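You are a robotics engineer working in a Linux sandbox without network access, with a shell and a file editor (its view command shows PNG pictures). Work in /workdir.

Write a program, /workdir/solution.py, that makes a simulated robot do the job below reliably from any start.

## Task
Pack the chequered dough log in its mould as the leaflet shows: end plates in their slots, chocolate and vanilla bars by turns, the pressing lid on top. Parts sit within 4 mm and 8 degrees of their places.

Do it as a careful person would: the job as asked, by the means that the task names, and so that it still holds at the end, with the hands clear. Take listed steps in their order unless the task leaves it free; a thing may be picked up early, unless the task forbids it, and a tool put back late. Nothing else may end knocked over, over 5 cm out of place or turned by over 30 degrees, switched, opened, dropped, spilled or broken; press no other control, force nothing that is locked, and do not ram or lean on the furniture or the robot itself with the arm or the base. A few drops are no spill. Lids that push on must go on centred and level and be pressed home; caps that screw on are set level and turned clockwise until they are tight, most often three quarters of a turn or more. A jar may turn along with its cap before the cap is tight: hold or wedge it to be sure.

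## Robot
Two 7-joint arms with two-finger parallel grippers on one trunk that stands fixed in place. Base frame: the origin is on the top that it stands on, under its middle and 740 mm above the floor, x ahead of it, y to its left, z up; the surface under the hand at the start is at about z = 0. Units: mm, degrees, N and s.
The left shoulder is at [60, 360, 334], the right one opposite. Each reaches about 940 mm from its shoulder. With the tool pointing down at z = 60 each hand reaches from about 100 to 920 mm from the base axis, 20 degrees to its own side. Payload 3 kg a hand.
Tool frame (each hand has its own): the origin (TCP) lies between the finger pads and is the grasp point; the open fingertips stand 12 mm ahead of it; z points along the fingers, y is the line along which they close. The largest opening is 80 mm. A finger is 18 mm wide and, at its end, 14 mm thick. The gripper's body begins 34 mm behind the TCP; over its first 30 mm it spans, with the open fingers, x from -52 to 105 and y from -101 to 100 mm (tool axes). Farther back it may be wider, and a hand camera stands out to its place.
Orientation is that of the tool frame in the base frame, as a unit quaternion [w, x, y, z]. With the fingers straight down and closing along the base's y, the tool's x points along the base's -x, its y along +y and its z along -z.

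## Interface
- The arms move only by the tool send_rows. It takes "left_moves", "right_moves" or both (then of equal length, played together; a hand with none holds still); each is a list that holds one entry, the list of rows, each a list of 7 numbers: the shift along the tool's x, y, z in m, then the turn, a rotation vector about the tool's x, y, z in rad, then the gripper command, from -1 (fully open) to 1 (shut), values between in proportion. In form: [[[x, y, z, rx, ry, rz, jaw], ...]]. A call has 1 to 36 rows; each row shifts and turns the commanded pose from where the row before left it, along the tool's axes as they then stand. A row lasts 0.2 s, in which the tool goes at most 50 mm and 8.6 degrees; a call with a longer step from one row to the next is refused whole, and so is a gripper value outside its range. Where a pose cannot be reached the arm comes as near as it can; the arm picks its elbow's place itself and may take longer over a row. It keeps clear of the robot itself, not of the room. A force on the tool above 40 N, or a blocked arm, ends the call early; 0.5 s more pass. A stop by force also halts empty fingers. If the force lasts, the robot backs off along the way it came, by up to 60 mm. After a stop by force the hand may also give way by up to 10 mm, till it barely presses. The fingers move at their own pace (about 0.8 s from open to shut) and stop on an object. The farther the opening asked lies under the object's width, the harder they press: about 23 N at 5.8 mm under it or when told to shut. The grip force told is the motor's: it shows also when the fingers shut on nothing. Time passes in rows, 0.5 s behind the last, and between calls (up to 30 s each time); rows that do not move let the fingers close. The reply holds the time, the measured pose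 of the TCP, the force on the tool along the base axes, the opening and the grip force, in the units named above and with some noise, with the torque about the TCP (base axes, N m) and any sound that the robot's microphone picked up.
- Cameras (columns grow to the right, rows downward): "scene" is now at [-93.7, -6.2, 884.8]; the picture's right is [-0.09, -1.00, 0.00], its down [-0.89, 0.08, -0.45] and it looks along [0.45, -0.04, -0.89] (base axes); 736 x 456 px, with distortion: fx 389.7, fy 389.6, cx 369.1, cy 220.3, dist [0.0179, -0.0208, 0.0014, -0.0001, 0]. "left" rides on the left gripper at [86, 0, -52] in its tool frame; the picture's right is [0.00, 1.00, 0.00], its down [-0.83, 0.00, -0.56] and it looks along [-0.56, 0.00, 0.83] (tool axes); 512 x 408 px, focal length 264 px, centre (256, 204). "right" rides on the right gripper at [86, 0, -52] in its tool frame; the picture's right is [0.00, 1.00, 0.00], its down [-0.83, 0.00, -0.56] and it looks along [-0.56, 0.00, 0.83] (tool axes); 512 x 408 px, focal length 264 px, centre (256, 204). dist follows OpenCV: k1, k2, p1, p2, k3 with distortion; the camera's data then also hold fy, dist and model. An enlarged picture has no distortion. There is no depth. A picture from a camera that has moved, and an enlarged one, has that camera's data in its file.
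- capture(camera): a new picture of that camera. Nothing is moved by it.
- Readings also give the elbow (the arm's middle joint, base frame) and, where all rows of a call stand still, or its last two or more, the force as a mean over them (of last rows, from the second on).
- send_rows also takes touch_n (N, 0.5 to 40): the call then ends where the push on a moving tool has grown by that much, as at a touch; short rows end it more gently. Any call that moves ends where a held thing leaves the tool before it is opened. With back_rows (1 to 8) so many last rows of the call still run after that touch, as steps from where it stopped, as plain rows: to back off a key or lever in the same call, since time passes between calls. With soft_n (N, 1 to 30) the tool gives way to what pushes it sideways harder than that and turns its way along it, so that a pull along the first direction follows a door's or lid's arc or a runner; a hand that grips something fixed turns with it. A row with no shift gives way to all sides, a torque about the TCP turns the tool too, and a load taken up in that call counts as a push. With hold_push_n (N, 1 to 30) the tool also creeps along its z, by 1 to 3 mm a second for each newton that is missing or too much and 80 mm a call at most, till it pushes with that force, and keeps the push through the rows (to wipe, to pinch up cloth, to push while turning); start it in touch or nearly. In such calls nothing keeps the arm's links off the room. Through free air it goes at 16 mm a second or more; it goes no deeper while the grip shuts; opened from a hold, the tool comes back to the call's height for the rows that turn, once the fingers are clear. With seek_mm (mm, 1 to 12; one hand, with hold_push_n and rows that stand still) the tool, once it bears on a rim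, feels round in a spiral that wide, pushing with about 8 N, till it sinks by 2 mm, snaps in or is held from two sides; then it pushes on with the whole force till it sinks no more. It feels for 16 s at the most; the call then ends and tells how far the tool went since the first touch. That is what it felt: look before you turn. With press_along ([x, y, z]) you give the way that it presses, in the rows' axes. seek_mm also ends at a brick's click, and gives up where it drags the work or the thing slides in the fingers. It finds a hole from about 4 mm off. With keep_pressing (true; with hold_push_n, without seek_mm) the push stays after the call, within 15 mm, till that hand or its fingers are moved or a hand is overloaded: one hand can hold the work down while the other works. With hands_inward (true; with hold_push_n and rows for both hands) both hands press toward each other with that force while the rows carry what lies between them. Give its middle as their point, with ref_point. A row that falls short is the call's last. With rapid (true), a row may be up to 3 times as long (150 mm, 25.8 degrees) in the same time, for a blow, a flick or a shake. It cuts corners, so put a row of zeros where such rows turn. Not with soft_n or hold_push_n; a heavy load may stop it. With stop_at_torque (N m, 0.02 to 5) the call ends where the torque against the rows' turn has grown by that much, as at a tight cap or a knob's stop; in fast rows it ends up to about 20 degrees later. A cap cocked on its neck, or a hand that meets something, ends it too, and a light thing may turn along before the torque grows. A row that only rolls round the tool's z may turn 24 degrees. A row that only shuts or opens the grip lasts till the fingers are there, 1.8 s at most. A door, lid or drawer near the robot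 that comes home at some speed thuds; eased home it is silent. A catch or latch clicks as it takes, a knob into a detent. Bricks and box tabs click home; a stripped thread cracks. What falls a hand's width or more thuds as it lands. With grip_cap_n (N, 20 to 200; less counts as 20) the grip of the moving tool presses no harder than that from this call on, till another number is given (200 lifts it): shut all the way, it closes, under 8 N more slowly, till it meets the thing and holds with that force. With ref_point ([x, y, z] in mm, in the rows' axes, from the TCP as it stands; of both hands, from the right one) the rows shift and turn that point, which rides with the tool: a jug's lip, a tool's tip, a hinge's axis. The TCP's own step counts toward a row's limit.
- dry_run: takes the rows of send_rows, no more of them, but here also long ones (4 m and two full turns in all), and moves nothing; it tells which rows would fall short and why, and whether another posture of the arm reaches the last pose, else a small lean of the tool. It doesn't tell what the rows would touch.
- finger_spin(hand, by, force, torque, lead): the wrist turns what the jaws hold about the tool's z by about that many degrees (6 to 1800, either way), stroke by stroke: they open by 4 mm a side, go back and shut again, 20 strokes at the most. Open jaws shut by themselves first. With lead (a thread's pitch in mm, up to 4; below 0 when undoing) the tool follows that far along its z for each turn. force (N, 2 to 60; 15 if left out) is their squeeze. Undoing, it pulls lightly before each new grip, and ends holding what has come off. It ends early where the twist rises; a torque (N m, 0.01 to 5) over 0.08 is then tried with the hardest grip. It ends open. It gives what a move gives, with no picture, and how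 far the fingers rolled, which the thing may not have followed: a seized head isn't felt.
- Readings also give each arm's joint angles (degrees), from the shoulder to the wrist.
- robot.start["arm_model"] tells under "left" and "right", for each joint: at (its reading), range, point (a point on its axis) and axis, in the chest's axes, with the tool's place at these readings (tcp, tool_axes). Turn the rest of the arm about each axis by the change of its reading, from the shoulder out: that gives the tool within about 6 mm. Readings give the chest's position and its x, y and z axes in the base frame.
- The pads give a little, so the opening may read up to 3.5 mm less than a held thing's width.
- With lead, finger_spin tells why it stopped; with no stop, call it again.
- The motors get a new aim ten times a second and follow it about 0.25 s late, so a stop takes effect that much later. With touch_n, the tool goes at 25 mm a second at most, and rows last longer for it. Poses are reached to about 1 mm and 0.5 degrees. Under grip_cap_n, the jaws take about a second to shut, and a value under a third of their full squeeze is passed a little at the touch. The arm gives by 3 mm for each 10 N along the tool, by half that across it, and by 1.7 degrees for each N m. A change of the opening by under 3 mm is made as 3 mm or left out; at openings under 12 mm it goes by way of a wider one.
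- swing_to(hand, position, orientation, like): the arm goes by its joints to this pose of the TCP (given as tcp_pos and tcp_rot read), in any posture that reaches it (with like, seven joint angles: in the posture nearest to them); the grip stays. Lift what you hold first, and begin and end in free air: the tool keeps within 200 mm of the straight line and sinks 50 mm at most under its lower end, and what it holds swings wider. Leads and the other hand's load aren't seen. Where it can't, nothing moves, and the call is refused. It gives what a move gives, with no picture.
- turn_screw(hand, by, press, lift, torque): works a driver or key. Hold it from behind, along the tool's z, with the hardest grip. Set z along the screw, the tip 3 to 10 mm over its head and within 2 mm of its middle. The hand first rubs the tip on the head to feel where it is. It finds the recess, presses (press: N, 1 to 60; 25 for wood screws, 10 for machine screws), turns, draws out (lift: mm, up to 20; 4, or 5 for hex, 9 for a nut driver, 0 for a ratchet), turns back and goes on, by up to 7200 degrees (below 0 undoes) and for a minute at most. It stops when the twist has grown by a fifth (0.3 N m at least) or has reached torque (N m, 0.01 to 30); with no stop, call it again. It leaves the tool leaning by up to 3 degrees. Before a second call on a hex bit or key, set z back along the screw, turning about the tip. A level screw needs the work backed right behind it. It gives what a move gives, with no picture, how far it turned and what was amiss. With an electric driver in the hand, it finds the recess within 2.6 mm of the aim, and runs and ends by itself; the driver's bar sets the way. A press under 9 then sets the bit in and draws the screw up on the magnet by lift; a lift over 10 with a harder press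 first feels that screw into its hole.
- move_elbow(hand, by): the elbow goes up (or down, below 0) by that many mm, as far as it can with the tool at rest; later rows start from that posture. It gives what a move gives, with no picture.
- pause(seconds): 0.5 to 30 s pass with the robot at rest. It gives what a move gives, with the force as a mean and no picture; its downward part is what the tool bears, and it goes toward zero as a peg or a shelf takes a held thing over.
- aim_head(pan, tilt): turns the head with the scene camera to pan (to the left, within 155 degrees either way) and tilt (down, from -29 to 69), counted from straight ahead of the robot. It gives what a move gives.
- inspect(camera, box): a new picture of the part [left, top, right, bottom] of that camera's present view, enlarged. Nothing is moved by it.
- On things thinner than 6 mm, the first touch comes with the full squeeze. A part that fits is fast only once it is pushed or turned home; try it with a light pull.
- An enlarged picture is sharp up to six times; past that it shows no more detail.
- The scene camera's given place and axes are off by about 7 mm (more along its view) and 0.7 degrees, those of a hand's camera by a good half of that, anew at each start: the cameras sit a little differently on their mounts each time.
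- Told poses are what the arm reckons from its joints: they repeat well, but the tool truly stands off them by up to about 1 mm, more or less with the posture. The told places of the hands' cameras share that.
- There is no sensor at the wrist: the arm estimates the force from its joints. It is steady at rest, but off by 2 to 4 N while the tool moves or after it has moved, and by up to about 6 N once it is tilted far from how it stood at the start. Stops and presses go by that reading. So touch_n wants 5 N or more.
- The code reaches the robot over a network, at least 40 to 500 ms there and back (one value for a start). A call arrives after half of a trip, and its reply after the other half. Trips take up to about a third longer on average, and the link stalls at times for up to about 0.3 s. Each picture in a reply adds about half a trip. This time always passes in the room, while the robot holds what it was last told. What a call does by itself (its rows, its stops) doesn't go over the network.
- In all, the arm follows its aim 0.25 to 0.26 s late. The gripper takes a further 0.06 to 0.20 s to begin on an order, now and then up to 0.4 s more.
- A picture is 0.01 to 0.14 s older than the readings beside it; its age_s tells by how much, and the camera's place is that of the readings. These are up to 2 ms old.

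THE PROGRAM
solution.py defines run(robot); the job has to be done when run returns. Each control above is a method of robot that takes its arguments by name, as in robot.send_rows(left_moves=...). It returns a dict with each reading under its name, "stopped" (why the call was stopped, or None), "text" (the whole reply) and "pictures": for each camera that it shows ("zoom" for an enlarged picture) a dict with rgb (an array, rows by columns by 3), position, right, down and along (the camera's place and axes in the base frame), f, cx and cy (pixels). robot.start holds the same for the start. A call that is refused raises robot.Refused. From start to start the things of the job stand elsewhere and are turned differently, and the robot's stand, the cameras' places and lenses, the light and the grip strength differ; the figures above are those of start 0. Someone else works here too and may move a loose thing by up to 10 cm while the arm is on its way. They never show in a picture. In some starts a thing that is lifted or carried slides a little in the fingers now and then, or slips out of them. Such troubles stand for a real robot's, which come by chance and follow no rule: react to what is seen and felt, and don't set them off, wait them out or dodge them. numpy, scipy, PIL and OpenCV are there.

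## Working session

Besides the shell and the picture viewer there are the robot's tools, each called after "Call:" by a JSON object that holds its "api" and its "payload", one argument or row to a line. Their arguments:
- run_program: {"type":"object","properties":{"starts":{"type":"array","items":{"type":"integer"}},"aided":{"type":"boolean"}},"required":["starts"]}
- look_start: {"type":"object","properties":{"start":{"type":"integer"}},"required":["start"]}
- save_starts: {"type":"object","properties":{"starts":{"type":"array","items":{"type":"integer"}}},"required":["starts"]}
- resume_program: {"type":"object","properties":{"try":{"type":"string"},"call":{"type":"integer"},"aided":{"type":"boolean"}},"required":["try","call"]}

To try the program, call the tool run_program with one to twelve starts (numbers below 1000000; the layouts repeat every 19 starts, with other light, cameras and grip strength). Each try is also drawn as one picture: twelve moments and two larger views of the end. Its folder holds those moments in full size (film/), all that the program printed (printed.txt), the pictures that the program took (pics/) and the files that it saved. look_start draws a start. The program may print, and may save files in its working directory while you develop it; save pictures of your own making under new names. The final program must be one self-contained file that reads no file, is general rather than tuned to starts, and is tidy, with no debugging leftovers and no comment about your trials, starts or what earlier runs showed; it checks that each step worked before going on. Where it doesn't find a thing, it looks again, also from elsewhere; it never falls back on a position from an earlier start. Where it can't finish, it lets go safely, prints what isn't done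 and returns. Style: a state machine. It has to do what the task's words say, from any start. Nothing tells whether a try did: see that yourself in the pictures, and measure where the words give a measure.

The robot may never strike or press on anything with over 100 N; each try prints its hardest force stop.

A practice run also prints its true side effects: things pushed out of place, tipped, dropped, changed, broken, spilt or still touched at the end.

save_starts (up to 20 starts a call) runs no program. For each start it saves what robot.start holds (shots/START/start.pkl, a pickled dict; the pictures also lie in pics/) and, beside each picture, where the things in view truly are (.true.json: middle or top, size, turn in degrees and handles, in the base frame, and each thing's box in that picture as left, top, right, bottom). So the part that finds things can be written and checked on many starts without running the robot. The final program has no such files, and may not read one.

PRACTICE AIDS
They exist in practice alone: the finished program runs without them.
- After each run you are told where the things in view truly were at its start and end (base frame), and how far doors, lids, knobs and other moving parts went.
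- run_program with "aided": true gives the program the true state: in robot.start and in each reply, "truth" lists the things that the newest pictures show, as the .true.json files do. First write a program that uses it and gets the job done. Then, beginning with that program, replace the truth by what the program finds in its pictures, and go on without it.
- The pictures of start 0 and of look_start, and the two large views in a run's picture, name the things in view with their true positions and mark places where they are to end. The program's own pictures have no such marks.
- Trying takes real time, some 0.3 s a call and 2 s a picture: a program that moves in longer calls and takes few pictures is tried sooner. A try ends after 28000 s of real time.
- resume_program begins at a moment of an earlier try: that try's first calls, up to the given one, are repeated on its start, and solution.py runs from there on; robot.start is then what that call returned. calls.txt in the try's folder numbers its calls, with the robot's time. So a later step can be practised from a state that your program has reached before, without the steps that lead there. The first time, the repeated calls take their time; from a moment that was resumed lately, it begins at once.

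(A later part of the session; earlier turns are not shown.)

```bash
cd /workdir; ls; ls dev; wc -l src/*.py; cat build.sh; ls -la dev/u1_*.pkl; ps aux | grep python | head
```

```text
__pycache__
build.sh
dev
pics
runs
shots
solution.py
src
src_024
start0
a.png
b.png
b1.py
b2.py
b3.py
b4.py
b5.py
c1.py
cases.pkl
common.py
debug.py
drop.py
e1.py
e10.py
e11.py
e2.py
e3.py
e4.py
e5.py
e6.py
e7.py
e8.py
e9.py
ed.py
fit_ml0.png
fit_ml1.png
fit_ml2.png
fit_ml3.png
fit_ml4.png
fit_mr0.png
fit_mr1.png
fit_mr2.png
fit_mr3.png
fit_mr4.png
fit_mr5.png
fit_mr6.png
h0.py
h1.py
h2.py
h3.py
h4.py
kin.py
l1.py
l2.py
lg.sh
lib0.py
lp.sh
m0.png
m1.png
m2.png
meas.py
meas2.py
p1.py
p2.out
p2.py
p2a.out
p2b.out
p3.py
p4.py
p5.py
p6.py
p7.py
p8.py
p8_0.out
q1.py
q2.py
r1.py
rect.py
refit.py
s0.py
s1.py
s2.py
s3.py
s4.py
src_021
survey.py
t1.py
tile.py
top.py
u0.py
u1.py
u1_0.pkl
u1_1.pkl
v1.py
v2.py
vs.py
  254 src/a_geometry.py
  163 src/b_shapes.py
  377 src/c_vision.py
  132 src/d_bench.py
  141 src/e_arm.py
  326 src/f_plan.py
  339 src/g_job.py
 1732 total
cd /workdir; case "$1" in final) cat src/*.py;; "") cat src/*.py dev/debug.py;; *) cat src/*.py dev/debug.py dev/$1.py;; esac > solution.py; python -m py_compile solution.py && wc -l solution.py
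-rw-r--r-- 1 agent agent 125699 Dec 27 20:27 dev/u1_0.pkl
-rw-r--r-- 1 agent agent 127909 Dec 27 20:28 dev/u1_1.pkl
agent     7765  0.0  0.0   4320  2648 ?        S    20:32   0:00 grep python
```

```bash
cd /workdir; cat src/a_geometry.py src/b_shapes.py
```

```text
"""Packs the chequered dough log: two end plates, nine bars by turns, then the pressing lid.

Lengths are in mm, angles in degrees. Poses are 4 x 4 matrices in the base frame.
"""
import collections
import contextlib
import functools
import itertools

import cv2
import numpy as np
from scipy.optimize import linprog
from scipy.spatial import ConvexHull
from scipy.spatial.transform import Rotation

X, Y, Z = np.eye(3)
SIGNS = (-1, 1)


# ---------------------------------------------------------------- geometry

def unit(v):
    v = np.asarray(v, float)
    return v / np.maximum(np.linalg.norm(v, axis=-1, keepdims=True), 1e-12)


def dot(a, b):
    return np.sum(a * b, axis=-1)


def apply(R, v):
    return np.einsum('...ij,...j->...i', R, v)


def turn(axis, degrees):
    """Rotation matrix (or a stack of them) about a unit axis."""
    K, a = np.cross(np.eye(3), axis), np.radians(degrees)[..., None, None]
    return np.eye(3) + np.sin(a) * K + (1 - np.cos(a)) * (K @ K)


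def turn_vector(R):
    return Rotation.from_matrix(R).as_rotvec(degrees=True)


def turn_by(vector):
    return Rotation.from_rotvec(vector, degrees=True).as_matrix()


def angle_about(axis, a, b):
    """The turn about an axis that takes direction a to direction b."""
    return np.degrees(np.arctan2(dot(axis, np.cross(a, b)), dot(a, b) - dot(axis, a) * dot(axis, b)))


def frame(p=(0, 0, 0), R=np.eye(3)):
    T = np.eye(4)
    T[:3, :3], T[:3, 3] = R, p
    return T


def flat(x, y, z, yaw=0.0):
    return frame((x, y, z), turn(Z, yaw))


def inverse(T):
    return frame(-T[:3, :3].T @ T[:3, 3], T[:3, :3].T)


def carry(T, points):
    return np.asarray(points, float) @ T[:3, :3].T + T[:3, 3]


def raised(T, by):
    return frame((0, 0, by)) @ T


def at_height(T, z):
    return raised(T, z - T[2, 3])


def yaw_of(T):
    return angle_about(Z, X, T[:3, 0])


def levelled(T):
    return flat(*T[:3, 3], yaw_of(T))


def tilt_of(T):
    return np.degrees(np.arccos(min(1.0, abs(T[2, 2]))))


def apart(A, B):
    """Distance and angle between two poses."""
    return np.linalg.norm(A[:3, 3] - B[:3, 3]), np.linalg.norm(turn_vector(A[:3, :3].T @ B[:3, :3]))


def between(A, B, share):
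    return frame(A[:3, 3] + share * (B - A)[:3, 3], A[:3, :3] @ turn_by(share * turn_vector(A[:3, :3].T @ B[:3, :3])))


def glide(way, step=25.0, twist=7.5):
    """Poses in even, straight steps through the corners of a way, without its first."""
    poses = []
    for A, B in zip(way, way[1:]):
        n = int(np.ceil(max(*np.divide(apart(A, B), (step, twist)), 1)))
        poses += [between(A, B, share) for share in np.arange(1, n + 1) / n]
    return poses


DOWNWARD = frame(R=np.diag([-1.0, 1, -1]))
TWINS = np.array([frame(R=np.diag(signs)) for signs in ((1, 1, 1), (-1, -1, 1), (1, -1, -1), (-1, 1, -1))])     # a box looks the same so


def nearest_twin(pose, to):
    """Of a pose and the same turned end for end or upside down, the one that is turned most like another."""
    return min(pose @ TWINS, key=lambda twin: apart(twin, to)[1])


class Boxes:
    """A set of boxes, each with a pose and half sizes: the bulk of things, to keep clear of."""

    def __init__(self, poses=(), halves=()):
        self.poses, self.halves = np.reshape(poses, (-1, 4, 4)), np.reshape(halves, (-1, 3))

    @classmethod
    def spanning(cls, *spans):
        """Boxes from their (low, high) along x, y and z."""
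        spans = np.array(spans, float)
        return cls([frame(s.mean(1)) for s in spans], np.ptp(spans, axis=2) / 2)

    def __add__(self, other):
        return Boxes(np.concatenate([self.poses, other.poses]), np.concatenate([self.halves, other.halves]))

    def at(self, *poses):
        """A copy of these boxes at each of the poses."""
        return Boxes(np.array(poses)[:, None] @ self.poses, np.tile(self.halves, (len(poses), 1)))

    @property
    def corners(self):
        local = self.halves[:, None] * list(itertools.product(SIGNS, repeat=3))
        return (apply(self.poses[:, None, :3, :3], local) + self.poses[:, None, :3, 3]).reshape(-1, 3)

    def grown(self, by):
        return Boxes(self.poses, self.halves + by)

    def tall(self):
        """The table, and the boxes that are high enough for an arm's links to meet."""
        keep = self.corners[:, 2].reshape(-1, 8).max(1) > 40
        return Boxes(self.poses[keep], self.halves[keep]) + TABLE

    def local(self, points):
        return np.einsum('bji,...bj->...bi', self.poses[:, :3, :3], points[..., None, :] - self.poses[:, :3, 3])

    def distance(self, points):
        """From each point to the nearest box."""
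        return np.linalg.norm(np.maximum(np.abs(self.local(points)) - self.halves, 0), axis=-1).min(-1, initial=1e3)

    def top(self, points):
        """At each point, how high the boxes reach that begin under it; 0 where there are none."""
        ends = np.stack([sign * self.halves - self.local(points) for sign in SIGNS]) / (self.poses[:, 2, :3] + 1e-9)
        low, high = ends.min(0).max(-1), ends.max(0).min(-1)
        return np.where(low < np.minimum(high, 0), high + points[..., 2:], 0).max(-1, initial=0)

    def gap(self, other, far=60.0):
        """The least gap to other boxes by their separating planes, below 0 where they overlap."""
        offset = other.poses[None, :, :3, 3] - self.poses[:, None, :3, 3]
        reach = np.linalg.norm(self.halves, axis=1)[:, None] + np.linalg.norm(other.halves, axis=1)
        i, j = np.nonzero(np.linalg.norm(offset, axis=2) - reach < far)
        A, B = self.poses[i, :3, :3], other.poses[j, :3, :3]
        a, b = A.swapaxes(1, 2), B.swapaxes(1, 2)
        crossed = np.cross(a[:, :, None], b[:, None]).reshape(-1, 9, 3)
        crossed = np.where(np.linalg.norm(crossed, axis=2, keepdims=True) > 1e-3, unit(crossed), a[:, :1])
        n = np.concatenate([a, b, crossed], 1)
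        gaps = np.abs(apply(n, offset[i, j])) - apply(np.abs(n @ A), self.halves[i]) - apply(np.abs(n @ B), other.halves[j])
        return gaps.max(1, initial=-1e3).min(initial=far)


TABLE = Boxes.spanning(((-2000, 2000), (-2000, 2000), (-100, 0)))


def two_turns(w1, w2, a, b, sign):
    """Angles about the square axes w2, then w1, that take vector a to vector b."""
    s, t = dot(w1, b), dot(w2, a)
    with np.errstate(invalid='ignore'):
        u = sign * np.sqrt(dot(a, a) - s * s - t * t)
    c = s[..., None] * w1 + t[..., None] * w2 + u[..., None] * np.cross(w1, w2)
    return angle_about(w1, c, b), angle_about(w2, a, c)


class Kinematics:
    """Forward and inverse kinematics of one arm, from the robot's own description."""

    def __init__(self, model, chest):
        self.at = np.array(model['at'], float)
        self.low, self.high = np.array(model['range'], float).T
        self.point = np.array(model['point'], float) + chest
        self.axis = unit(model['axis'])
        self.tcp = np.array(model['tcp'], float) + chest
        self.tool = Rotation.from_matrix(np.array(model['tool_axes'], float).T).as_matrix()

    def forward(self, q):
        """Joint points, joint axes, TCP and tool axes for a stack of postures."""
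        q = np.atleast_2d(q)
        R, t = np.tile(np.eye(3), (len(q), 1, 1)), np.zeros((len(q), 3))
        points, axes = [], []
        for j in range(7):
            points.append(R @ self.point[j] + t)
            axes.append(R @ self.axis[j])
            R = R @ turn(self.axis[j], q[:, j] - self.at[j])
            t = points[-1] - R @ self.point[j]
        return np.stack(points, 1), np.stack(axes, 1), R @ self.tcp + t, R @ self.tool

    def poses(self, q):
        return [frame(p, R) for p, R in zip(*self.forward(q)[2:])]

    def postures(self, T, step=5.0):
        """All postures within the joint ranges that reach a pose, for each step of the last joint."""
        w, (S, E, W, F) = self.axis, self.point[[1, 3, 5, 6]]
        R = T[:3, :3] @ self.tool.T
        d7 = np.arange(self.low[6], self.high[6], step) - self.at[6]
        G = R @ turn(w[6], -d7)
        wrist = T[:3, 3] + R @ (F - self.tcp) + G @ (W - F)
        a, b = np.linalg.norm(S - E), np.linalg.norm(W - E)
        cosine = (a * a + b * b - dot(wrist - S, wrist - S)) / (2 * a * b)
        ok = np.abs(cosine) < 1
        d7, G, wrist = d7[ok], G[ok], wrist[ok]
        bend = angle_about(w[3], S - E, W - E)
        d4 = np.sign(bend) * np.degrees(np.arccos(cosine[ok])) - bend
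        R4 = turn(w[3], d4)
        shoulder = E - W + apply(R4.swapaxes(1, 2), S - E)
        found = []
        for flip in SIGNS:
            d5, d6 = two_turns(w[4], w[5], apply(G.swapaxes(1, 2), S - wrist), shoulder, flip)
            rest = G @ (R4 @ turn(w[4], np.nan_to_num(d5)) @ turn(w[5], np.nan_to_num(d6))).swapaxes(1, 2)
            for side in SIGNS:
                d1, d2 = two_turns(w[0], w[1], w[2], rest @ w[2], side)
                first = turn(w[0], np.nan_to_num(d1)) @ turn(w[1], np.nan_to_num(d2))
                d3 = angle_about(w[2], w[1], first.swapaxes(1, 2) @ rest @ w[1])
                found.append(np.stack([d1, d2, d3, d4, d5, d6, d7], 1) + self.at)
        middle = (self.low + self.high) / 2
        q = (np.concatenate(found) - middle + 180) % 360 - 180 + middle
        return q[self.slack(q) > 0]

    def slack(self, q):
        """Degrees to the nearest joint limit."""
        return np.minimum(q - self.low, self.high - q).min(-1)

    def step(self, chain, T):
        """The least joint motion that takes the tool of each chain (as forward gives them) to a near pose."""
        points, axes, tcp, tool = chain
        spin = np.cross(tool.swapaxes(1, 2), T[:3, :3].T).sum(1) / 2
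        miss = np.hstack([(T[:3, 3] - tcp) / 300, spin])
        J = np.concatenate([np.cross(axes, tcp[:, None] - points) / 300, axes], 2)
        return np.degrees(J @ np.linalg.solve(J.swapaxes(1, 2) @ J + 1e-4 * np.eye(6), miss[..., None]))[..., 0]


# ---------------------------------------------------------------- the things of the job

def block(*spans, bevel=0.0):
    """Corners of a box from its (low, high) along x, y and z, with all edges bevelled."""
    spans = np.array(spans, float)
    half = np.ptp(spans, axis=1) / 2 - bevel * (1 - np.eye(3))
    return np.concatenate([spans.mean(1) + half * s for s in itertools.product(SIGNS, repeat=3)])


def faces_of(corners):
    """The planes (outward normal, offset) that bound a convex solid."""
    return np.unique(ConvexHull(corners).equations.round(7) + 0.0, axis=0)


class Edges:
    """Evenly spread points on the edges of convex solids, each with the two faces that meet there."""

    def __init__(self, solids, spacing):
        rows = []
        for corners in solids:
            faces = faces_of(corners)
            on = np.abs(corners @ faces[:, :3].T + faces[:, 3]) < 1e-3
            for i, j in itertools.combinations(range(len(faces)), 2):
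                ends, along = corners[on[:, i] & on[:, j]], unit(np.cross(faces[i, :3], faces[j, :3]))
                length = np.ptp(ends @ along) if len(ends) else 0
                n = max(int(length / spacing + 0.6), 9 * (length > 4 * spacing))
                rows += [(ends[np.argmin(ends @ along)] + along * length * (k + 0.5) / n, along, faces[i, :3], faces[j, :3])
                         for k in range(n)]
        self.point, self.along, self.first, self.second = np.array(rows).swapaxes(0, 1)

    def facing(self, eye):
        """How far an eye (or each of a stack) stands before the first and the second face."""
        return [eye @ n.T - dot(n, self.point) for n in (self.first, self.second)]


class Shape:
    """A kind of thing.

    solids: its convex pieces; bulk: boxes round them; outline: a plain solid, or several, to search by;
    tint: the mix of log red, green and blue in which it stands out; creases: whether inner edges show well.
    """

    def __init__(self, name, solids, bulk, outline=None, tint=None, creases=False, spacing=3.0):
        self.name, self.bulk, self.tint, self.creases = name, Boxes.spanning(*bulk), tint, creases
        self.height = -self.bulk.corners[:, 2].min()     # of its origin over what it stands on
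        self.faces = [faces_of(s) for s in solids]
        self.edges = Edges(solids, spacing)
        self.outline = Edges(outline or [block(*bulk[0])], 7 * spacing)


class Thing:
    """A shape at a pose, whether it has fallen and may lie anyhow, and from how far it was seen."""

    def __init__(self, shape, pose, tumbled=False):
        self.shape, self.pose, self.tumbled, self.seen_from = shape, pose, tumbled, np.inf

    @property
    def bulk(self):
        return self.shape.bulk.at(self.pose)

    def hides(self, points, eye, skin):
        """Which of the points this thing, grown by skin, hides from an eye."""
        local, origin = carry(inverse(self.pose), points), carry(inverse(self.pose), eye)
        hidden = np.zeros(len(points), bool)
        for faces in self.shape.faces:
            start = local @ faces[:, :3].T + faces[:, 3] - skin
            rate = (origin - local) @ faces[:, :3].T
            meet = -start / np.where(np.abs(rate) < 1e-9, 1e-9, rate)
            hidden |= np.where(rate < 0, meet, 0).max(1).clip(0) < np.where(rate < 0, 1, meet).min(1).clip(None, 1)
        return hidden


BAR_LENGTH, BAR_SIDE = 120.0, 18.0
FLOOR, RIM = 20.0, 86.0                      # the mould's floor and the tops of its posts
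WALL, SLOT, GAP = 28.0, 64.5, 24.0           # from its middle to the walls, the slots and the posts' inner ends
LANE = 18.7                                  # from its middle to that of a side bar
PLATE_HEIGHT, LID_HEIGHT = 82.0, 36.0
PLATE_TOP, BOARD_TOP = FLOOR + PLATE_HEIGHT, 10.0


def bar_shape(name, tint, width=BAR_SIDE):
    span = [(-size / 2, size / 2) for size in (BAR_LENGTH, width, BAR_SIDE)]
    return Shape(name, [block(*span, bevel=1.5)], [span], tint=tint)


def plate_shape():
    h = PLATE_HEIGHT / 2
    span = (-32.5, 32.5), (-2.5, 2.5), (-h, h)
    solid = np.concatenate([block(*span[:2], (2.5 - h, h - 2.5)), block((-31.3, 31.3), (-1.3, 1.3), span[2])])
    return Shape('end plate', [solid], [span], tint=(-0.5, 0, 0.5))


def lid_shape():
    h = LID_HEIGHT / 2
    slab, handle = ((-60, 60), (-27, 27), (-h, 10 - h)), ((-30, 30), (-9, 9), (10.2 - h, h))
    rounded = block(*handle[:2], (6 - h, h), bevel=3.0).clip((-99, -99, 10.2 - h))
    return Shape('pressing lid', [block(*slab, bevel=2.0), rounded], [slab, handle],
                 outline=[block(*slab[:2], (9 - h, 10 - h)), block(*handle)])


def mould_shape():
    base = (-90, 90), (-55, 55), (0, FLOOR)
    solids, bulk = [block(*base)], [base]
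    for a, b in itertools.product(SIGNS, repeat=2):
        for ends, face in (((GAP, SLOT - 3), WALL), ((SLOT - 3, SLOT + 3), WALL + 5), ((SLOT + 3, 80), WALL)):
            section = (face, FLOOR + 0.2), (face, RIM - 3), (face + 2, RIM), (44, RIM), (44, FLOOR + 0.2)
            solids.append(np.array([(a * x, b * y, z) for x in ends for y, z in section], float))
        bulk.append((sorted((a * GAP, a * 80)), sorted((b * WALL, b * 44)), (FLOOR, RIM)))
    return Shape('mould', solids, bulk, outline=[block(*span) for span in bulk], creases=True, spacing=4.0)


def board_shape():
    span = (-110, 110), (-130, 130), (0, BOARD_TOP)
    return Shape('board', [block(*span, bevel=2.0)], [span], tint=(-1.5, 0, 1.5), spacing=5.0)


def stand_shape():
    cheeks = [((-40, 40), sides, (0, 14)) for sides in ((-10, -3), (3, 10))]
    return Shape('stand', [block(*span) for span in cheeks], cheeks)


def upper_arm_shape():
    """A parked arm from its shoulder to its elbow."""
    shoulder, elbow = ((-60, 60), (-120, 120), (-60, 60)), ((-290, -160), (-120, 120), (160, 290))
    return Shape('upper arm', [np.concatenate([block(*span, bevel=35) for span in (shoulder, elbow)])], [shoulder], spacing=50.0)


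def leaflet_shape():
    """A leaning sheet, with the middle of its lower edge as origin and its back to y."""
    lean, span = frame(R=turn(X, -27.3)), ((-210, 210), (0, 3), (0, 297))
    sheet = carry(lean, block(*span))
    shape = Shape('leaflet', [sheet], [((-210, 210), (130, 193), (0, 240))], outline=[sheet], creases=True, spacing=6.0)
    shape.bulk += Boxes.spanning(span).at(lean)
    return shape


@functools.cache
def hand_shape(opening):
    """The gripper in its tool frame; of its solids only the fingers show in its camera."""
    fingers = [((-10.5, 10.5), sorted((s * opening / 2, s * (opening / 2 + thickness))), along)
               for s in SIGNS for thickness, along in ((14, (-5, 12)), (26, (-34, -5)))]
    body = [((-20, 20), (-103, 103), (-50, -34)), ((-25, 25), (-104, 104), (-105, -50)), ((-32, 32), (-70, 70), (-105, -50)),
            ((-52, -30), (-16, 16), (-80, -44)), ((-45, 45), (-45, 45), (-200, -105))]
    camera = [((30, 85), (-24, 24), (-95, -59)), ((85, 105), (-24, 24), (-95, -47))]
    return Shape('hand', [block(*span) for span in fingers], fingers + body + camera)


def stands_of(part):
    """An end plate that is upright on the bench has a stand; other parts have none."""
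    return [Thing(STAND, raised(levelled(part.pose), -PLATE.height))] if part.shape is PLATE and not part.tumbled else []


def bulk_of(things):
    return sum((thing.bulk for thing in things), Boxes())


CHOCOLATE, VANILLA = bar_shape('chocolate bar', (1.2, -1.5, 0)), bar_shape('vanilla bar', (-0.6, 1.8, -0.7))
PLATE, LID, MOULD, LEAFLET = plate_shape(), lid_shape(), mould_shape(), leaflet_shape()
BOARD, STAND, UPPER_ARM = board_shape(), stand_shape(), upper_arm_shape()
FIXTURES = MOULD, LEAFLET, BOARD
SQUEEZED = {bar: bar_shape(bar.name, bar.tint, 17.25) for bar in (CHOCOLATE, VANILLA)}     # dough gives between the fingers
```

```bash
cd /workdir; cat src/c_vision.py
```

```text
# ---------------------------------------------------------------- seeing

class Camera:
    """One of the robot's cameras, with the correction that takes its told pose to its true one."""

    def __init__(self, robot, name):
        self.robot, self.name, self.fix, self.corrected = robot, name, np.eye(4), False
        picture = robot.start['pictures'][name]
        self.size = np.array(picture['rgb'].shape[1::-1])
        self.f, self.centre = picture['f'], np.array([picture['cx'], picture['cy']])

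    @staticmethod
    def pose_in(picture):
        axes = np.stack([picture['right'], picture['down'], picture['along']], 1)
        return frame(picture['position'], Rotation.from_matrix(axes).as_matrix())

    def look(self, pose, points, tiles=1):
        """An enlarged view of the points from where the camera stands, pieced from tiles x tiles pictures."""
        local = carry(inverse(pose), points)
        pixels = self.centre + self.f * local[:, :2] / np.maximum(local[:, 2:], 1)
        low, high = np.clip([pixels.min(0), pixels.max(0)], 0, self.size)
        span = self.size * np.clip(((high - low) / self.size).max(), 0.2, 1)
        low = np.clip((low + high - span) / 2, 0, self.size - span)
        tile = span / tiles * (1.04 if tiles > 1 else 1)
        corners = [low + (span - tile) * k / max(tiles - 1, 1) for k in np.ndindex(tiles, tiles)]
        return View(self, [self.robot.inspect(camera=self.name, box=[*map(float, c), *map(float, c + tile)])['pictures']['zoom']
                           for c in corners])


class View:
    """Enlarged pictures from one standpoint, joined into one."""

    def __init__(self, camera, pictures):
        self.camera, self.told, self.f = camera, Camera.pose_in(pictures[0]), pictures[0]['f']
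        scales = [self.f / p['f'] for p in pictures]
        firsts = np.array([[-p['cx'] * s, -p['cy'] * s] for p, s in zip(pictures, scales)])
        lasts = firsts + [np.array(p['rgb'].shape[1::-1]) * s for p, s in zip(pictures, scales)]
        self.centre, self.size = -firsts.min(0), (lasts.max(0) - firsts.min(0)).round().astype(int)
        rgb = np.zeros((*self.size[::-1], 3), np.float32)
        for p, s, first in zip(pictures, scales, firsts):
            place = np.hstack([np.eye(2) * s, (first + self.centre + (s - 1) / 2)[:, None]])
            tile = cv2.warpAffine(np.float32(p['rgb']) + 1, place, tuple(self.size.tolist()), borderValue=(-1e6,) * 3)
            shared = (tile[..., 0] > 0) & (rgb[..., 0] > 0)
            gain = np.median(rgb[shared] / tile[shared], axis=0) if shared.any() else 1
            rgb = np.where(tile > 0, tile * gain, rgb)
        self.rgb = cv2.GaussianBlur(rgb, (0, 0), 0.7) + 8

    @property
    def pose(self):
        return self.told @ self.camera.fix

    def pixels(self, local):
        """Where points given in the camera's frame lie in the picture, and whether they are in it."""
        at = self.centre - 0.5 + self.f * local[..., :2] / np.maximum(local[..., 2:], 1)
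        return at, ((at > 2) & (at < self.size - 3)).all(-1) & (local[..., 2] > 1)

    def shows(self, points):
        return self.pixels(carry(inverse(self.pose), points))[1]

    def glow(self, shape, points, others, blur):
        """How strongly a shape's colour shows about each point, with some other things left out of the picture."""
        image, local = np.log(self.rgb) @ np.float32(shape.tint), carry(inverse(self.pose), points)
        image = np.maximum(image - np.median(image), 0) ** 2
        for other in others:
            at = self.pixels(carry(inverse(self.pose) @ other.pose, other.shape.edges.point))[0]
            outline = cv2.convexHull(at.clip(-1e4, 1e4).astype(np.int32))
            cv2.polylines(cv2.fillConvexPoly(image, outline, 0), [outline], True, 0, 12)
        at, seen = self.pixels(local)
        at = (at * seen[:, None]).astype(int)
        return np.sqrt(cv2.GaussianBlur(image, (0, 0), blur * self.f / np.median(local[:, 2].clip(100)))[at[:, 1], at[:, 0]]) * seen

    def likeness(self, shape, poses, margin):
        """For each pose, how well the picture stands out inside the shape's outline: 1 at best."""
        poses = (inverse(self.pose) @ poses).astype(np.float32)
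        image = cv2.GaussianBlur(np.log(self.rgb), (0, 0), margin / 2.5 * self.f / np.median(poses[:, 2, 3].clip(100)))
        image = image if shape.tint is None else (image @ np.float32(shape.tint))[..., None]
        ground = np.percentile(image[::8, ::8][self.rgb[::8, ::8, 1] > 9], 0 if shape in FIXTURES else 35)
        e, scores = shape.outline, []
        for part in np.array_split(poses, len(poses) // 2000 + 1):
            R, t = part[:, :3, :3].swapaxes(1, 2), part[:, :3, 3]
            a, b = e.facing(-apply(R, t))
            rim = a * b < 0
            out = unit(e.first * np.abs(b)[..., None] + e.second * np.abs(a)[..., None])
            at, seen = self.pixels(np.stack([e.point - margin * out, e.point + margin * out]) @ R + t[:, None])
            at, seen = np.rint(at * seen[..., None]).astype(int), seen.all(0) & rim
            inner, outer = image[at[..., 1], at[..., 0]]
            step = np.linalg.norm(inner - outer, axis=-1) / 2 if shape.tint is None else (inner - np.maximum(outer, ground))[..., 0]
            scores.append(np.sum(np.tanh(step / 0.25) * seen, 1) / np.maximum(seen.sum(1), 0.8 * rim.sum(1) + 1e-6))
        return np.concatenate(scores)

    def match(self, thing, others, reach):
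        """Seeks the thing's visible edges within reach of where its pose puts them.

        Gives the edge points, the direction across each, how far off the edge shows, its contrast and a pixel's size there.
        """
        e, T, eye = thing.shape.edges, thing.pose, self.pose[:3, 3]
        a, b = e.facing(carry(inverse(T), eye))
        rim = a * b < 0
        use = rim | ((a > 0) & (b > 0) & (dot(e.first, e.second) < 0.85) & thing.shape.creases)
        points, along, outward = carry(T, e.point[use]), e.along[use] @ T[:3, :3].T, (e.first + e.second)[use] @ T[:3, :3].T
        across = np.cross(along, unit(points - eye))
        ok = self.shows(points) & (np.linalg.norm(across, axis=1) > 0.25)
        across = unit(across * np.sign(dot(across, outward) + 1e-9)[:, None])
        ok[ok] = ~thing.hides(points[ok] + 0.1 * unit(outward[ok]), eye, 0.0)
        ok[ok] = ~self.inside(thing, points[ok])
        for other in others:
            behind = 30.0 * (other.shape is thing.shape)     # against its own kind, an edge does not show
            ok[ok] = ~other.hides(points[ok] + behind * unit(points[ok] - eye), eye, behind / 20 - 0.3)
        points, along, across = points[ok], along[ok], across[ok]
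        grain = carry(inverse(self.pose), points)[:, 2] / self.f
        if not len(points):
            return points, across, grain, grain, grain
        reach = reach + 1.5 * grain[:, None]
        offsets = reach * np.linspace(-1, 1, 25)
        width = np.maximum(reach / 12, 0.8 * grain[:, None])
        spots = (points[:, None, None, None] + across[:, None, None, None] * (offsets[..., None] + width[..., None] * SIGNS)[..., None, None]
                 + along[:, None, None, None] * np.linspace(-1.2, 1.2, 4)[:, None])
        at = self.pixels(carry(inverse(self.pose), spots))[0].astype(np.float32)
        colour = cv2.remap(self.rgb, at.reshape(len(points), -1, 2), None, cv2.INTER_LINEAR, borderMode=cv2.BORDER_REPLICATE)
        colour = colour.reshape(*at.shape[:-1], 3).mean(3)
        step = (colour[:, :, 0] - colour[:, :, 1]) / colour.mean((1, 2))[:, None]
        strength = np.linalg.norm(step, axis=2)
        if thing.shape.tint is not None:
            strength = np.maximum(0.12 * strength + step @ (thing.shape.tint - np.mean(thing.shape.tint)), 0)
        peak = (strength[:, 1:-1] >= strength[:, :-2]) & (strength[:, 1:-1] > strength[:, 2:])
        k = np.argmax(peak * strength[:, 1:-1] * np.exp(-1.5 * np.linspace(-1, 1, 25)[1:-1] ** 2), 1) + 1
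        i = np.arange(len(points))
        before, best, after = strength[i, k - 1], strength[i, k], strength[i, k + 1]
        found = offsets[i, k] + reach[:, 0] / 24 * np.clip((before - after) / np.minimum(before - 2 * best + after, -1e-9), -1, 1)
        return points, across, found, best * peak.any(1), grain

    @staticmethod
    def inside(thing, points):
        """Which points lie where two of the thing's own solids join."""
        local = carry(inverse(thing.pose), points)
        return sum(((local @ f[:, :3].T + f[:, 3]).max(1) < 0.05).astype(int) for f in thing.shape.faces) > 1


FAINT = 0.03     # the least contrast that counts as an edge


def fit(thing, views, others, spread, reaches=(6, 4, 2.5, 1.5, 1, 0.7), camera_spread=None):
    """Moves a thing till its edges lie on those in the views; gives the share of its visible edges that then do.

    spread tells how far it may be from its first pose, along and about its own axes;
    with camera_spread the camera's correction is found as well. Blur may make an outline a little fat or thin all round.
    """
    first, camera = thing.pose, views[0].camera
    swell = 1e-4 if thing.shape.creases else 0.3
    stiffness = np.array([*spread, *(camera_spread or [1e-4] * 6), swell]) ** -2.0
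    for reach in reaches:
        rows, found, grain = [], [], []
        for view in views:
            points, across, offset, contrast, size = view.match(thing, others, reach)
            keep = contrast > FAINT
            terms = []
            for T, sign in ((thing.pose, 1), (view.pose, -1)):
                n = across[keep] @ T[:3, :3]
                terms += [sign * n, sign * np.radians(np.cross(carry(inverse(T), points[keep]), n))]
            rows.append(np.hstack(terms + [size[keep, None]]))
            found.append(offset[keep])
            grain.append(size[keep])
        J, found, grain = np.vstack(rows), np.concatenate(found), np.concatenate(grain)
        moved = inverse(first) @ thing.pose, np.eye(4) if camera_spread is None else camera.fix
        so_far = np.concatenate([(*T[:3, 3], *turn_vector(T[:3, :3])) for T in moved] + [(0,)])
        change = np.zeros(13)
        for round_ in range(8):
            tolerance = np.maximum(0.12 + 0.4 * grain, reach / (2 + round_))
            weight = 1 / (1 + ((found - J @ change) / tolerance) ** 2) / (2 * tolerance) ** 2
            change = np.linalg.solve(J.T @ (J * weight[:, None]) + np.diag(stiffness), J.T @ (weight * found) - stiffness * so_far)
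        thing.pose = thing.pose @ frame(change[:3], turn_by(change[3:6]))
        if camera_spread is not None:
            camera.fix = camera.fix @ frame(change[6:9], turn_by(change[9:12]))
    return support(thing, views, others)


def support(thing, views, others):
    """The share of the thing's visible edges that the views bear out."""
    good = count = 0
    for view in views:
        _, _, offset, contrast, grain = view.match(thing, others, 1.0)
        pixels = (offset / grain)[contrast > FAINT]
        swell = np.clip(np.median(pixels), -1.5, 0.5) if len(pixels) and not thing.shape.creases else 0
        good += np.sum((contrast > FAINT) & (np.abs(offset - swell * grain) < 0.3 + 0.6 * grain))
        count += len(offset)
    return good / max(count, 25)


SURE = 0.6                  # the support from which a thing counts as seen
FREE = 3, 3, 3, 4, 4, 4     # the spread of a pose about which nothing is taken for granted


def best_fit(thing, views, others, starts, schedules=((1.0, 1.0, 0.7), (3.5, 2.5, 1.5, 1.0, 0.7))):
    """Fits a thing from one first pose and spread after another, to the nearest edges and to the strongest; keeps the best."""
    share, best = -1.0, thing.pose
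    for start, spread in starts:
        for reaches in schedules:
            thing.pose = start
            again = fit(thing, views, others, spread, reaches)
            if again > share + 0.02:
                share, best = again, thing.pose
        if share > 0.95:
            break
    thing.pose, thing.seen_from = best, apart(views[0].pose, best)[0]
    return share


def come_to_rest(shape, pose, ground):
    """How a part that is set down level at a pose would lie on the ground there."""
    x, y = shape.bulk.halves[0, :2] - 1.5
    foot = np.array([(u, v, 0) for u in np.linspace(-x, x, 40) for v in np.linspace(-y, y, 4)])
    level = at_height(levelled(pose), max(pose[2, 3] - shape.height - 3, 3))
    plane = linprog(Z, -(foot + Z), -ground.top(carry(level, foot)), bounds=(None, None)).x
    along, up = unit((1, 0, plane[0])), unit((-plane[0], -plane[1], 1))
    return at_height(level, plane[2] + shape.height / up[2]) @ frame(R=np.stack([along, np.cross(up, along), up], 1))


def resting_poses(shape, pose, eye, ground):
    """The ways that a part may lie on the ground and show to an eye about where the pose does."""
    def on_ray(z):
        return frame((pose[:3, 3] - eye) * (z - pose[2, 3]) / (pose[2, 3] - eye[2])) @ pose

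    def rests():
        levels = ground.top(ground.poses[:, :3, 3])[np.linalg.norm((ground.poses - pose)[:, :2, 3], axis=1) < 200]
        heights = sorted({shape.height + 5 * round(level / 5) for level in (0, *levels) if level < 110}, key=lambda z: abs(z - pose[2, 3]))
        for shift, z in itertools.product((0 * X, 6 * X, -6 * X, 5 * Y, -5 * Y, 14 * X, -14 * X), heights):
            rest = come_to_rest(shape, on_ray(z) @ frame(shift), ground)
            if abs(rest[2, 3] - z) < 12 and tilt_of(rest) < 40:
                yield frame(on_ray(rest[2, 3])[:3, 3], rest[:3, :3])
        if np.linalg.norm(pose[:3, 3] - eye) < 350:     # from near, the size tells the height even if the ground is misjudged
            yield from (levelled(on_ray(shape.height + level)) for level in (0, BOARD_TOP))

    found = []
    for rest in rests():
        if all(max(apart(rest, other)) > 3 for other in found):
            found.append(rest)
            yield rest


def settle(thing, views, others):
    """Fits a thing that is known to a centimetre or two; gives its support."""
    shape, first, view = thing.shape, thing.pose, views[0]

    def lined_up(pose, xs, ys, yaws):
        poses = pose @ np.array([flat(x, y, 0, yaw) for x in xs for y in ys for yaw in yaws])
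        return poses[view.likeness(shape, poses, 2 * (ys[1] - ys[0])).argmax()]

    def fixture_starts():
        level, spread = at_height(levelled(first), 0), (10, 10, 0.3 if view.camera.corrected else 15, 0.01, 0.01, 4)
        return (level, spread), (lined_up(level, range(-24, 25, 3), range(-24, 25, 3), (-3, 0, 3)), spread)

    def resting_starts():
        for rest in [first] if shape is PLATE else resting_poses(shape, first, view.pose[:3, 3], bulk_of(others)):
            pose = lined_up(rest, range(-8, 9, 2), np.arange(-9, 10, 1.5), range(-8, 9, 2))
            for x in (0, -4, 4) if apart(view.pose, pose)[0] < 200 else (0,):
                yield pose @ frame((x, 0, 0)), (5, 5, 0.2, 0.3, 0.2, 4) if tilt_of(rest) < 2 else (5, 5, 0.7, 2, 1.5, 4)

    if shape in FIXTURES:
        return best_fit(thing, views, others, fixture_starts(), [(10, 7, 5, 3, 2, 1.2, 0.8)])
    if thing.tumbled:     # one view cannot tell how it is turned
        return best_fit(thing, views, others, [(first, (1, 1, 1, 0.3, 0.3, 0.3))])
    return best_fit(thing, views, others + stands_of(thing), resting_starts())


def settle_held(part, view, hand):
    """Fits a part that is held, and may have slid or swung between the fingers; gives its support."""
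    held, grip, corners = Thing(SQUEEZED.get(part.shape, part.shape), part.pose), inverse(part.pose) @ hand.pose, part.shape.bulk.corners
    by_edges = abs(grip[0, 1]) > 0.7
    spread = (0.5, 2, 2, 3, 0.7, 0.7) if by_edges else (3, 0.5, 1, 0.7, 1.5, 0.7)

    def starts():
        yield part.pose, spread
        pivot = flat(*grip[:3, 3].clip(corners.min(0), corners.max(0)), 90 * by_edges)
        poses = part.pose @ pivot @ np.array([frame(R=turn(Y, pitch)) @ frame((x, 0, z)) for pitch in range(-60, 61, 3)
                                              for x in range(-30, 31, 2) for z in range(-20, 5, 2)]) @ inverse(pivot)
        yield poses[view.likeness(held.shape, poses, 2).argmax()], spread

    share = best_fit(held, [view], [hand], starts())
    part.pose = held.pose
    return share


def correct_camera(mould, views, spread):
    """Finds the correction of the views' camera on the mould; gives the mould's support."""
    seen, view = Thing(MOULD, mould.pose), views[0]
    settle(seen, [view], [])
    mould.pose = at_height(seen.pose, 0) if spread[0] > 1 else mould.pose
    view.camera.fix = inverse(view.told) @ frame((mould.pose - seen.pose)[:3, 3]) @ view.pose
    share = fit(mould, views, [], spread, (14, 10, 7, 5, 3.5, 2.5, 1.5, 1, 0.7, 0.7), camera_spread=(5, 5, 5, 0.5, 0.5, 0.5))
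    view.camera.corrected = share > SURE
    return share


def grid(area, step, heights):
    """Points all over an area (low and high x and y) at some heights."""
    return np.array(list(itertools.product(np.arange(*area[:, 0], step), np.arange(*area[:, 1], step), heights)), float)


def placed(rotations, positions):
    """The poses of each rotation at each position."""
    poses = np.tile([frame(R=R) for R in rotations], (len(positions), 1, 1, 1))
    poses[..., :3, 3] = positions[:, None]
    return poses.reshape(-1, 4, 4)


def seek(shape, view, area, others, most=1, level=None):
    """Up to so many things of a shape that the view shows in an area, beside the others.

    They are sought on the table and the boards, or else at a given level.
    """
    step, yaws = {MOULD: (10, range(0, 180, 10)), LEAFLET: (14, range(-120, -59, 4)), BOARD: (12, range(55, 126, 5)),
                  PLATE: (10, range(0, 180, 12)), LID: (9, range(0, 180, 10))}.get(shape, (7, range(0, 180, 8)))
    spots = grid(area, step, [0])
    if shape not in FIXTURES:
        spots[:, 2] = shape.height + (level or bulk_of([other for other in others if other.shape is BOARD]).top(spots + 5 * Z))
    spots = spots[view.shows(spots)]
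    if most < 1 or not len(spots):
        return []
    poses = placed(turn(Z, np.array(yaws)), spots)
    scores, sure, likely = view.likeness(shape, poses, 0.7 * step), [], {}
    poses, scores = poses[scores > 0.4], scores[scores > 0.4]
    for _ in range(most + 14):
        if len(sure) == most or not len(poses):
            break
        thing = Thing(shape, poses[scores.argmax()])
        far = thing.bulk.distance(poses[:, :3, 3]) > step
        poses, scores = poses[far], scores[far]
        known = others + sure + list(likely)
        belief = sighting(thing, view, known) if stands_free(thing, view, known, 12) else 0
        if belief > 0.25:
            sure.append(thing)
        elif belief > 0:
            likely[thing] = belief
    return (sure + sorted(likely, key=likely.get, reverse=True))[:most]


def seek_tumbled(shape, views, area, others):
    """A part that has fallen and lies anyhow in an area, from views from several sides; or None."""
    def likeness(poses, margin):
        return sum(view.likeness(shape, poses, margin) for view in views)

    def starts(poses, scores, chance=np.random.default_rng(0)):
        for _ in range(5):
            pose = poses[scores.argmax()]
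            scores[(np.abs(dot(poses[:, :3, 0], pose[:3, 0])) > 0.9) & (np.abs(dot(poses[:, :3, 1], pose[:3, 1])) > 0.9)] = -9
            for margin in (7, 5, 3.5, 2.5):
                offsets = chance.normal(size=(1000, 6)) * margin * (0.7, 0.7, 0.7, 1.2, 1.2, 1.2)
                near = pose @ np.array([frame(p, R) for p, R in zip(offsets[:, :3], turn_by(offsets[:, 3:]))])
                best = offsets[np.argsort(likeness(near, margin))[-8:]].mean(0)
                pose = pose @ frame(best[:3], turn_by(best[3:]))
            yield pose, FREE

    points, attitudes = grid(area, 7, range(3, 125, 7)), Rotation.random(6000, random_state=0).as_matrix()
    attitudes = attitudes[(attitudes[:, 1, 0] > 0) & (attitudes[:, 2, 2] > (shape is not PLATE) * np.abs(attitudes[:, 2, 1]))]
    glow = sum(view.glow(shape, points, [other for other in others if other.shape in (shape, LEAFLET)], 10) for view in views)
    poses = placed(attitudes, points[np.argsort(glow)[-50:]])
    part = Thing(shape, None, tumbled=True)
    if best_fit(part, views, others, starts(poses, likeness(poses, 7))) < 0.7:
        return None
    part.pose = raised(part.pose, -np.clip(part.bulk.gap(bulk_of(others) + TABLE), -1.5, 1.5))
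    return part


def stands_free(thing, view, others, play):
    """Whether a thing would be in plain view, and not inside another."""
    shown, whole = (len(view.match(thing, cover, 1.0)[0]) for cover in (others, []))
    return shown > 0.5 * whole and thing.bulk.gap(bulk_of(others)) > -play


def sighting(thing, view, others):
    """Fits a thing to a view, and tells by how much its edges and its colour show better than they have to."""
    share = settle(thing, [view], others)
    colour = view.likeness(thing.shape, thing.pose[None], 4)[0]
    least, both = (0.35, 0.85) if thing.shape is BOARD else (0.4, 1.1) if thing.shape in FIXTURES else (0.5, 1.35)
    return share + colour - both if min(share, colour) > least and stands_free(thing, view, others, 4 + 20 * (thing.shape in FIXTURES)) else -1
```

```bash
cd /workdir; cat src/d_bench.py
```

```text
# ---------------------------------------------------------------- the bench

class Setback(Exception):
    """A step didn't work out."""


class Place:
    """Where a part belongs and, once it is packed, where it was seen to sit; both in the mould's frame."""

    def __init__(self, name, shape, pose):
        self.name, self.shape, self.pose, self.sits = name, shape, pose, None


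def leaflet_order():
    """The places in the leaflet's order: end plates, three layers of three bars by turns, the lid."""
    plates = [Place(f'end plate {k + 1}', PLATE, flat(side * SLOT, 0, FLOOR + PLATE_HEIGHT / 2, 90)) for k, side in enumerate((1, -1))]
    bars = [Place(f'bar {k % 3 + 1} of layer {k // 3 + 1}', (CHOCOLATE, VANILLA)[k % 2],
                  flat(0, (k % 3 - 1) * LANE, FLOOR + (k // 3 + 0.5) * BAR_SIDE)) for k in range(9)]
    return plates + bars + [Place('pressing lid', LID, flat(0, 0, FLOOR + 3 * BAR_SIDE + LID_HEIGHT / 2))]


def around(point, reach):
    """The area within reach of a point, as low and high x and y."""
    return np.asarray(point)[:2] + np.outer(SIGNS, np.broadcast_to(reach, 2))


class Bench:
    """What is known to stand on the table."""

    AREA = np.array([[120, -680], [650, 680]])
    BEYOND = Boxes.spanning(((350, 900), (-1200, 1200), (0, 1200)),     # the wall and other people's things, from the mould
                            *[((-300, 400), sorted((side * near, side * 1200)), (0, top))
                              for side in SIGNS for near, top in ((540, 70), (650, 280))])

    def __init__(self):
        self.mould, self.fixtures, self.loose, self.places = None, [], [], leaflet_order()
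        self.tried = collections.Counter()     # how often each place, and each manner of getting at a part, was tried

    def open_places(self):
        return [place for place in self.places if place.sits is None]

    def things(self, but=None):
        packed = [Thing(place.shape, self.mould.pose @ place.sits) for place in self.places if place.sits is not None]
        return [thing for thing in [self.mould, *self.fixtures, *self.loose, *packed] if thing not in (but, None)]

    def all_of(self, shape):
        return [thing for thing in self.fixtures + self.loose if thing.shape is shape]

    def bulk(self, but=None):
        beyond = self.BEYOND.at(frame(self.mould.pose[:3, 3])) if self.mould else Boxes()
        return bulk_of(self.things(but)) + TABLE + beyond

    def missing(self, shape):
        wanted = {LEAFLET: 1, BOARD: 2}.get(shape) or sum(place.shape is shape for place in self.open_places())
        return wanted - len(self.all_of(shape))

    def shortfall(self):
        return len(self.open_places()) - len(self.loose)

    def in_mould(self, part):
        return part.bulk.gap(Boxes.spanning(((-SLOT, SLOT), (-WALL, WALL), (FLOOR, 200))).at(self.mould.pose)) < 0

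    def take(self, part):
        """Notes that a part is gone from where it lay; an end plate leaves its stand behind."""
        self.loose.remove(part)
        self.fixtures += [] if self.in_mould(part) else stands_of(part)

    def take_stock(self, view, cover, area=AREA):
        """Brings the things that a view shows up to date, and seeks the missing ones in it."""
        for board in self.all_of(BOARD):
            known = board.pose
            if fit(board, [view], self.things(board) + cover, (3, 3, 0.01, 0.01, 0.01, 0.5), (7, 4, 2.5, 1.5)) < 0.5:
                board.pose = known
        self.fixtures += seek(BOARD, view, around(self.mould.pose[:3, 3], (120, 400)), self.things() + cover, self.missing(BOARD))
        for part in list(self.loose):
            self.review(part, view, self.things(part) + cover)
        for shape in [PLATE] * (not self.tried) + [VANILLA, CHOCOLATE, LID]:     # a plate that turns up later may stand on any edge
            self.loose += seek(shape, view, area, self.things() + cover, self.missing(shape))

    def patch_of(self, shape, view, cover, searched):
        """The spot where most of a shape's colour shows that no known thing accounts for, away from spots already searched."""
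        spots = grid(self.AREA, 6, [25])
        spots = spots[np.abs(spots[:, 1] - self.mould.pose[1, 3]) < 520]
        for spot in searched:
            spots = spots[np.linalg.norm(spots - spot, axis=1) > 60]
        return spots[view.glow(shape, spots, [thing for thing in self.things() + cover if thing.shape not in (MOULD, BOARD)], 4).argmax()]

    def review(self, part, view, others):
        """Keeps the best pose known of a loose part, or forgets a part that is plainly gone."""
        distance, seen = apart(view.pose, part.pose)[0], Thing(part.shape, part.pose, part.tumbled)
        if not view.shows(part.bulk.corners).all() or not stands_free(part, view, others, 100):
            return
        if distance > 0.7 * part.seen_from and support(part, [view], others) > SURE:
            return
        if sighting(seen, view, others) > 0:
            if distance < 1.5 * part.seen_from or max(apart(seen.pose, part.pose)) > 12:
                part.pose, part.seen_from = seen.pose, distance
        elif view.likeness(part.shape, part.pose[None], 5)[0] < 0.6:
            self.take(part)

    def review_mould(self, views):
        """Finds the part that is next in turn, if it sits in its place or lies elsewhere in the mould or on it."""
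        place, area = self.open_places()[0], around(self.mould.pose[:3, 3], 100)
        self.loose = [part for part in self.loose if not self.in_mould(part)]
        best, others = Thing(place.shape, self.aim(place)), self.things()
        share = best_fit(best, views, others, [(best.pose @ frame((x, 0, 0)), (2, 2, 0.5, 0.5, 0.5, 2)) for x in (0, -3, 3)])
        levels = FLOOR + BAR_SIDE * np.arange(5) if place.shape is not PLATE else ()
        for view, level in itertools.product(views, levels):
            for stray in seek(place.shape, view, area, others, int(share < 0.75), level):
                again = best_fit(stray, views, others, [(stray.pose, FREE)])
                if again > share + 0.1:
                    best, share = stray, again
        self.loose += [best] * int(share > SURE)

    def ledge(self, place):
        """Where a plate can be laid across the posts beside its empty slot, to be taken anew."""
        return self.mould.pose @ frame((0.8 * place.pose[0, 3], 0, RIM + 2.5), turn(X, 90.0))

    def aim(self, place):
        """The pose to give a part at its place: a bar shares what its neighbour has left of the layer's width."""
        pose, k = place.pose.copy(), self.places.index(place)
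        if place.shape in (CHOCOLATE, VANILLA) and pose[1, 3] > -1:
            edge = Thing(place.shape, self.places[k - 1].sits).bulk.corners[:, 1].max()
            pose[1, 3] = edge + BAR_SIDE / 2 + 0.3 if pose[1, 3] < 1 else min((edge + WALL) / 2, WALL - BAR_SIDE / 2)
        return self.mould.pose @ pose

    def fits(self, place, part):
        """Whether a part was seen from near to sit in a place."""
        distance, angle = apart(nearest_twin(self.mould.pose @ place.pose, part.pose), part.pose)
        return distance < 3.2 and angle < 5 and part.seen_from < 350
```

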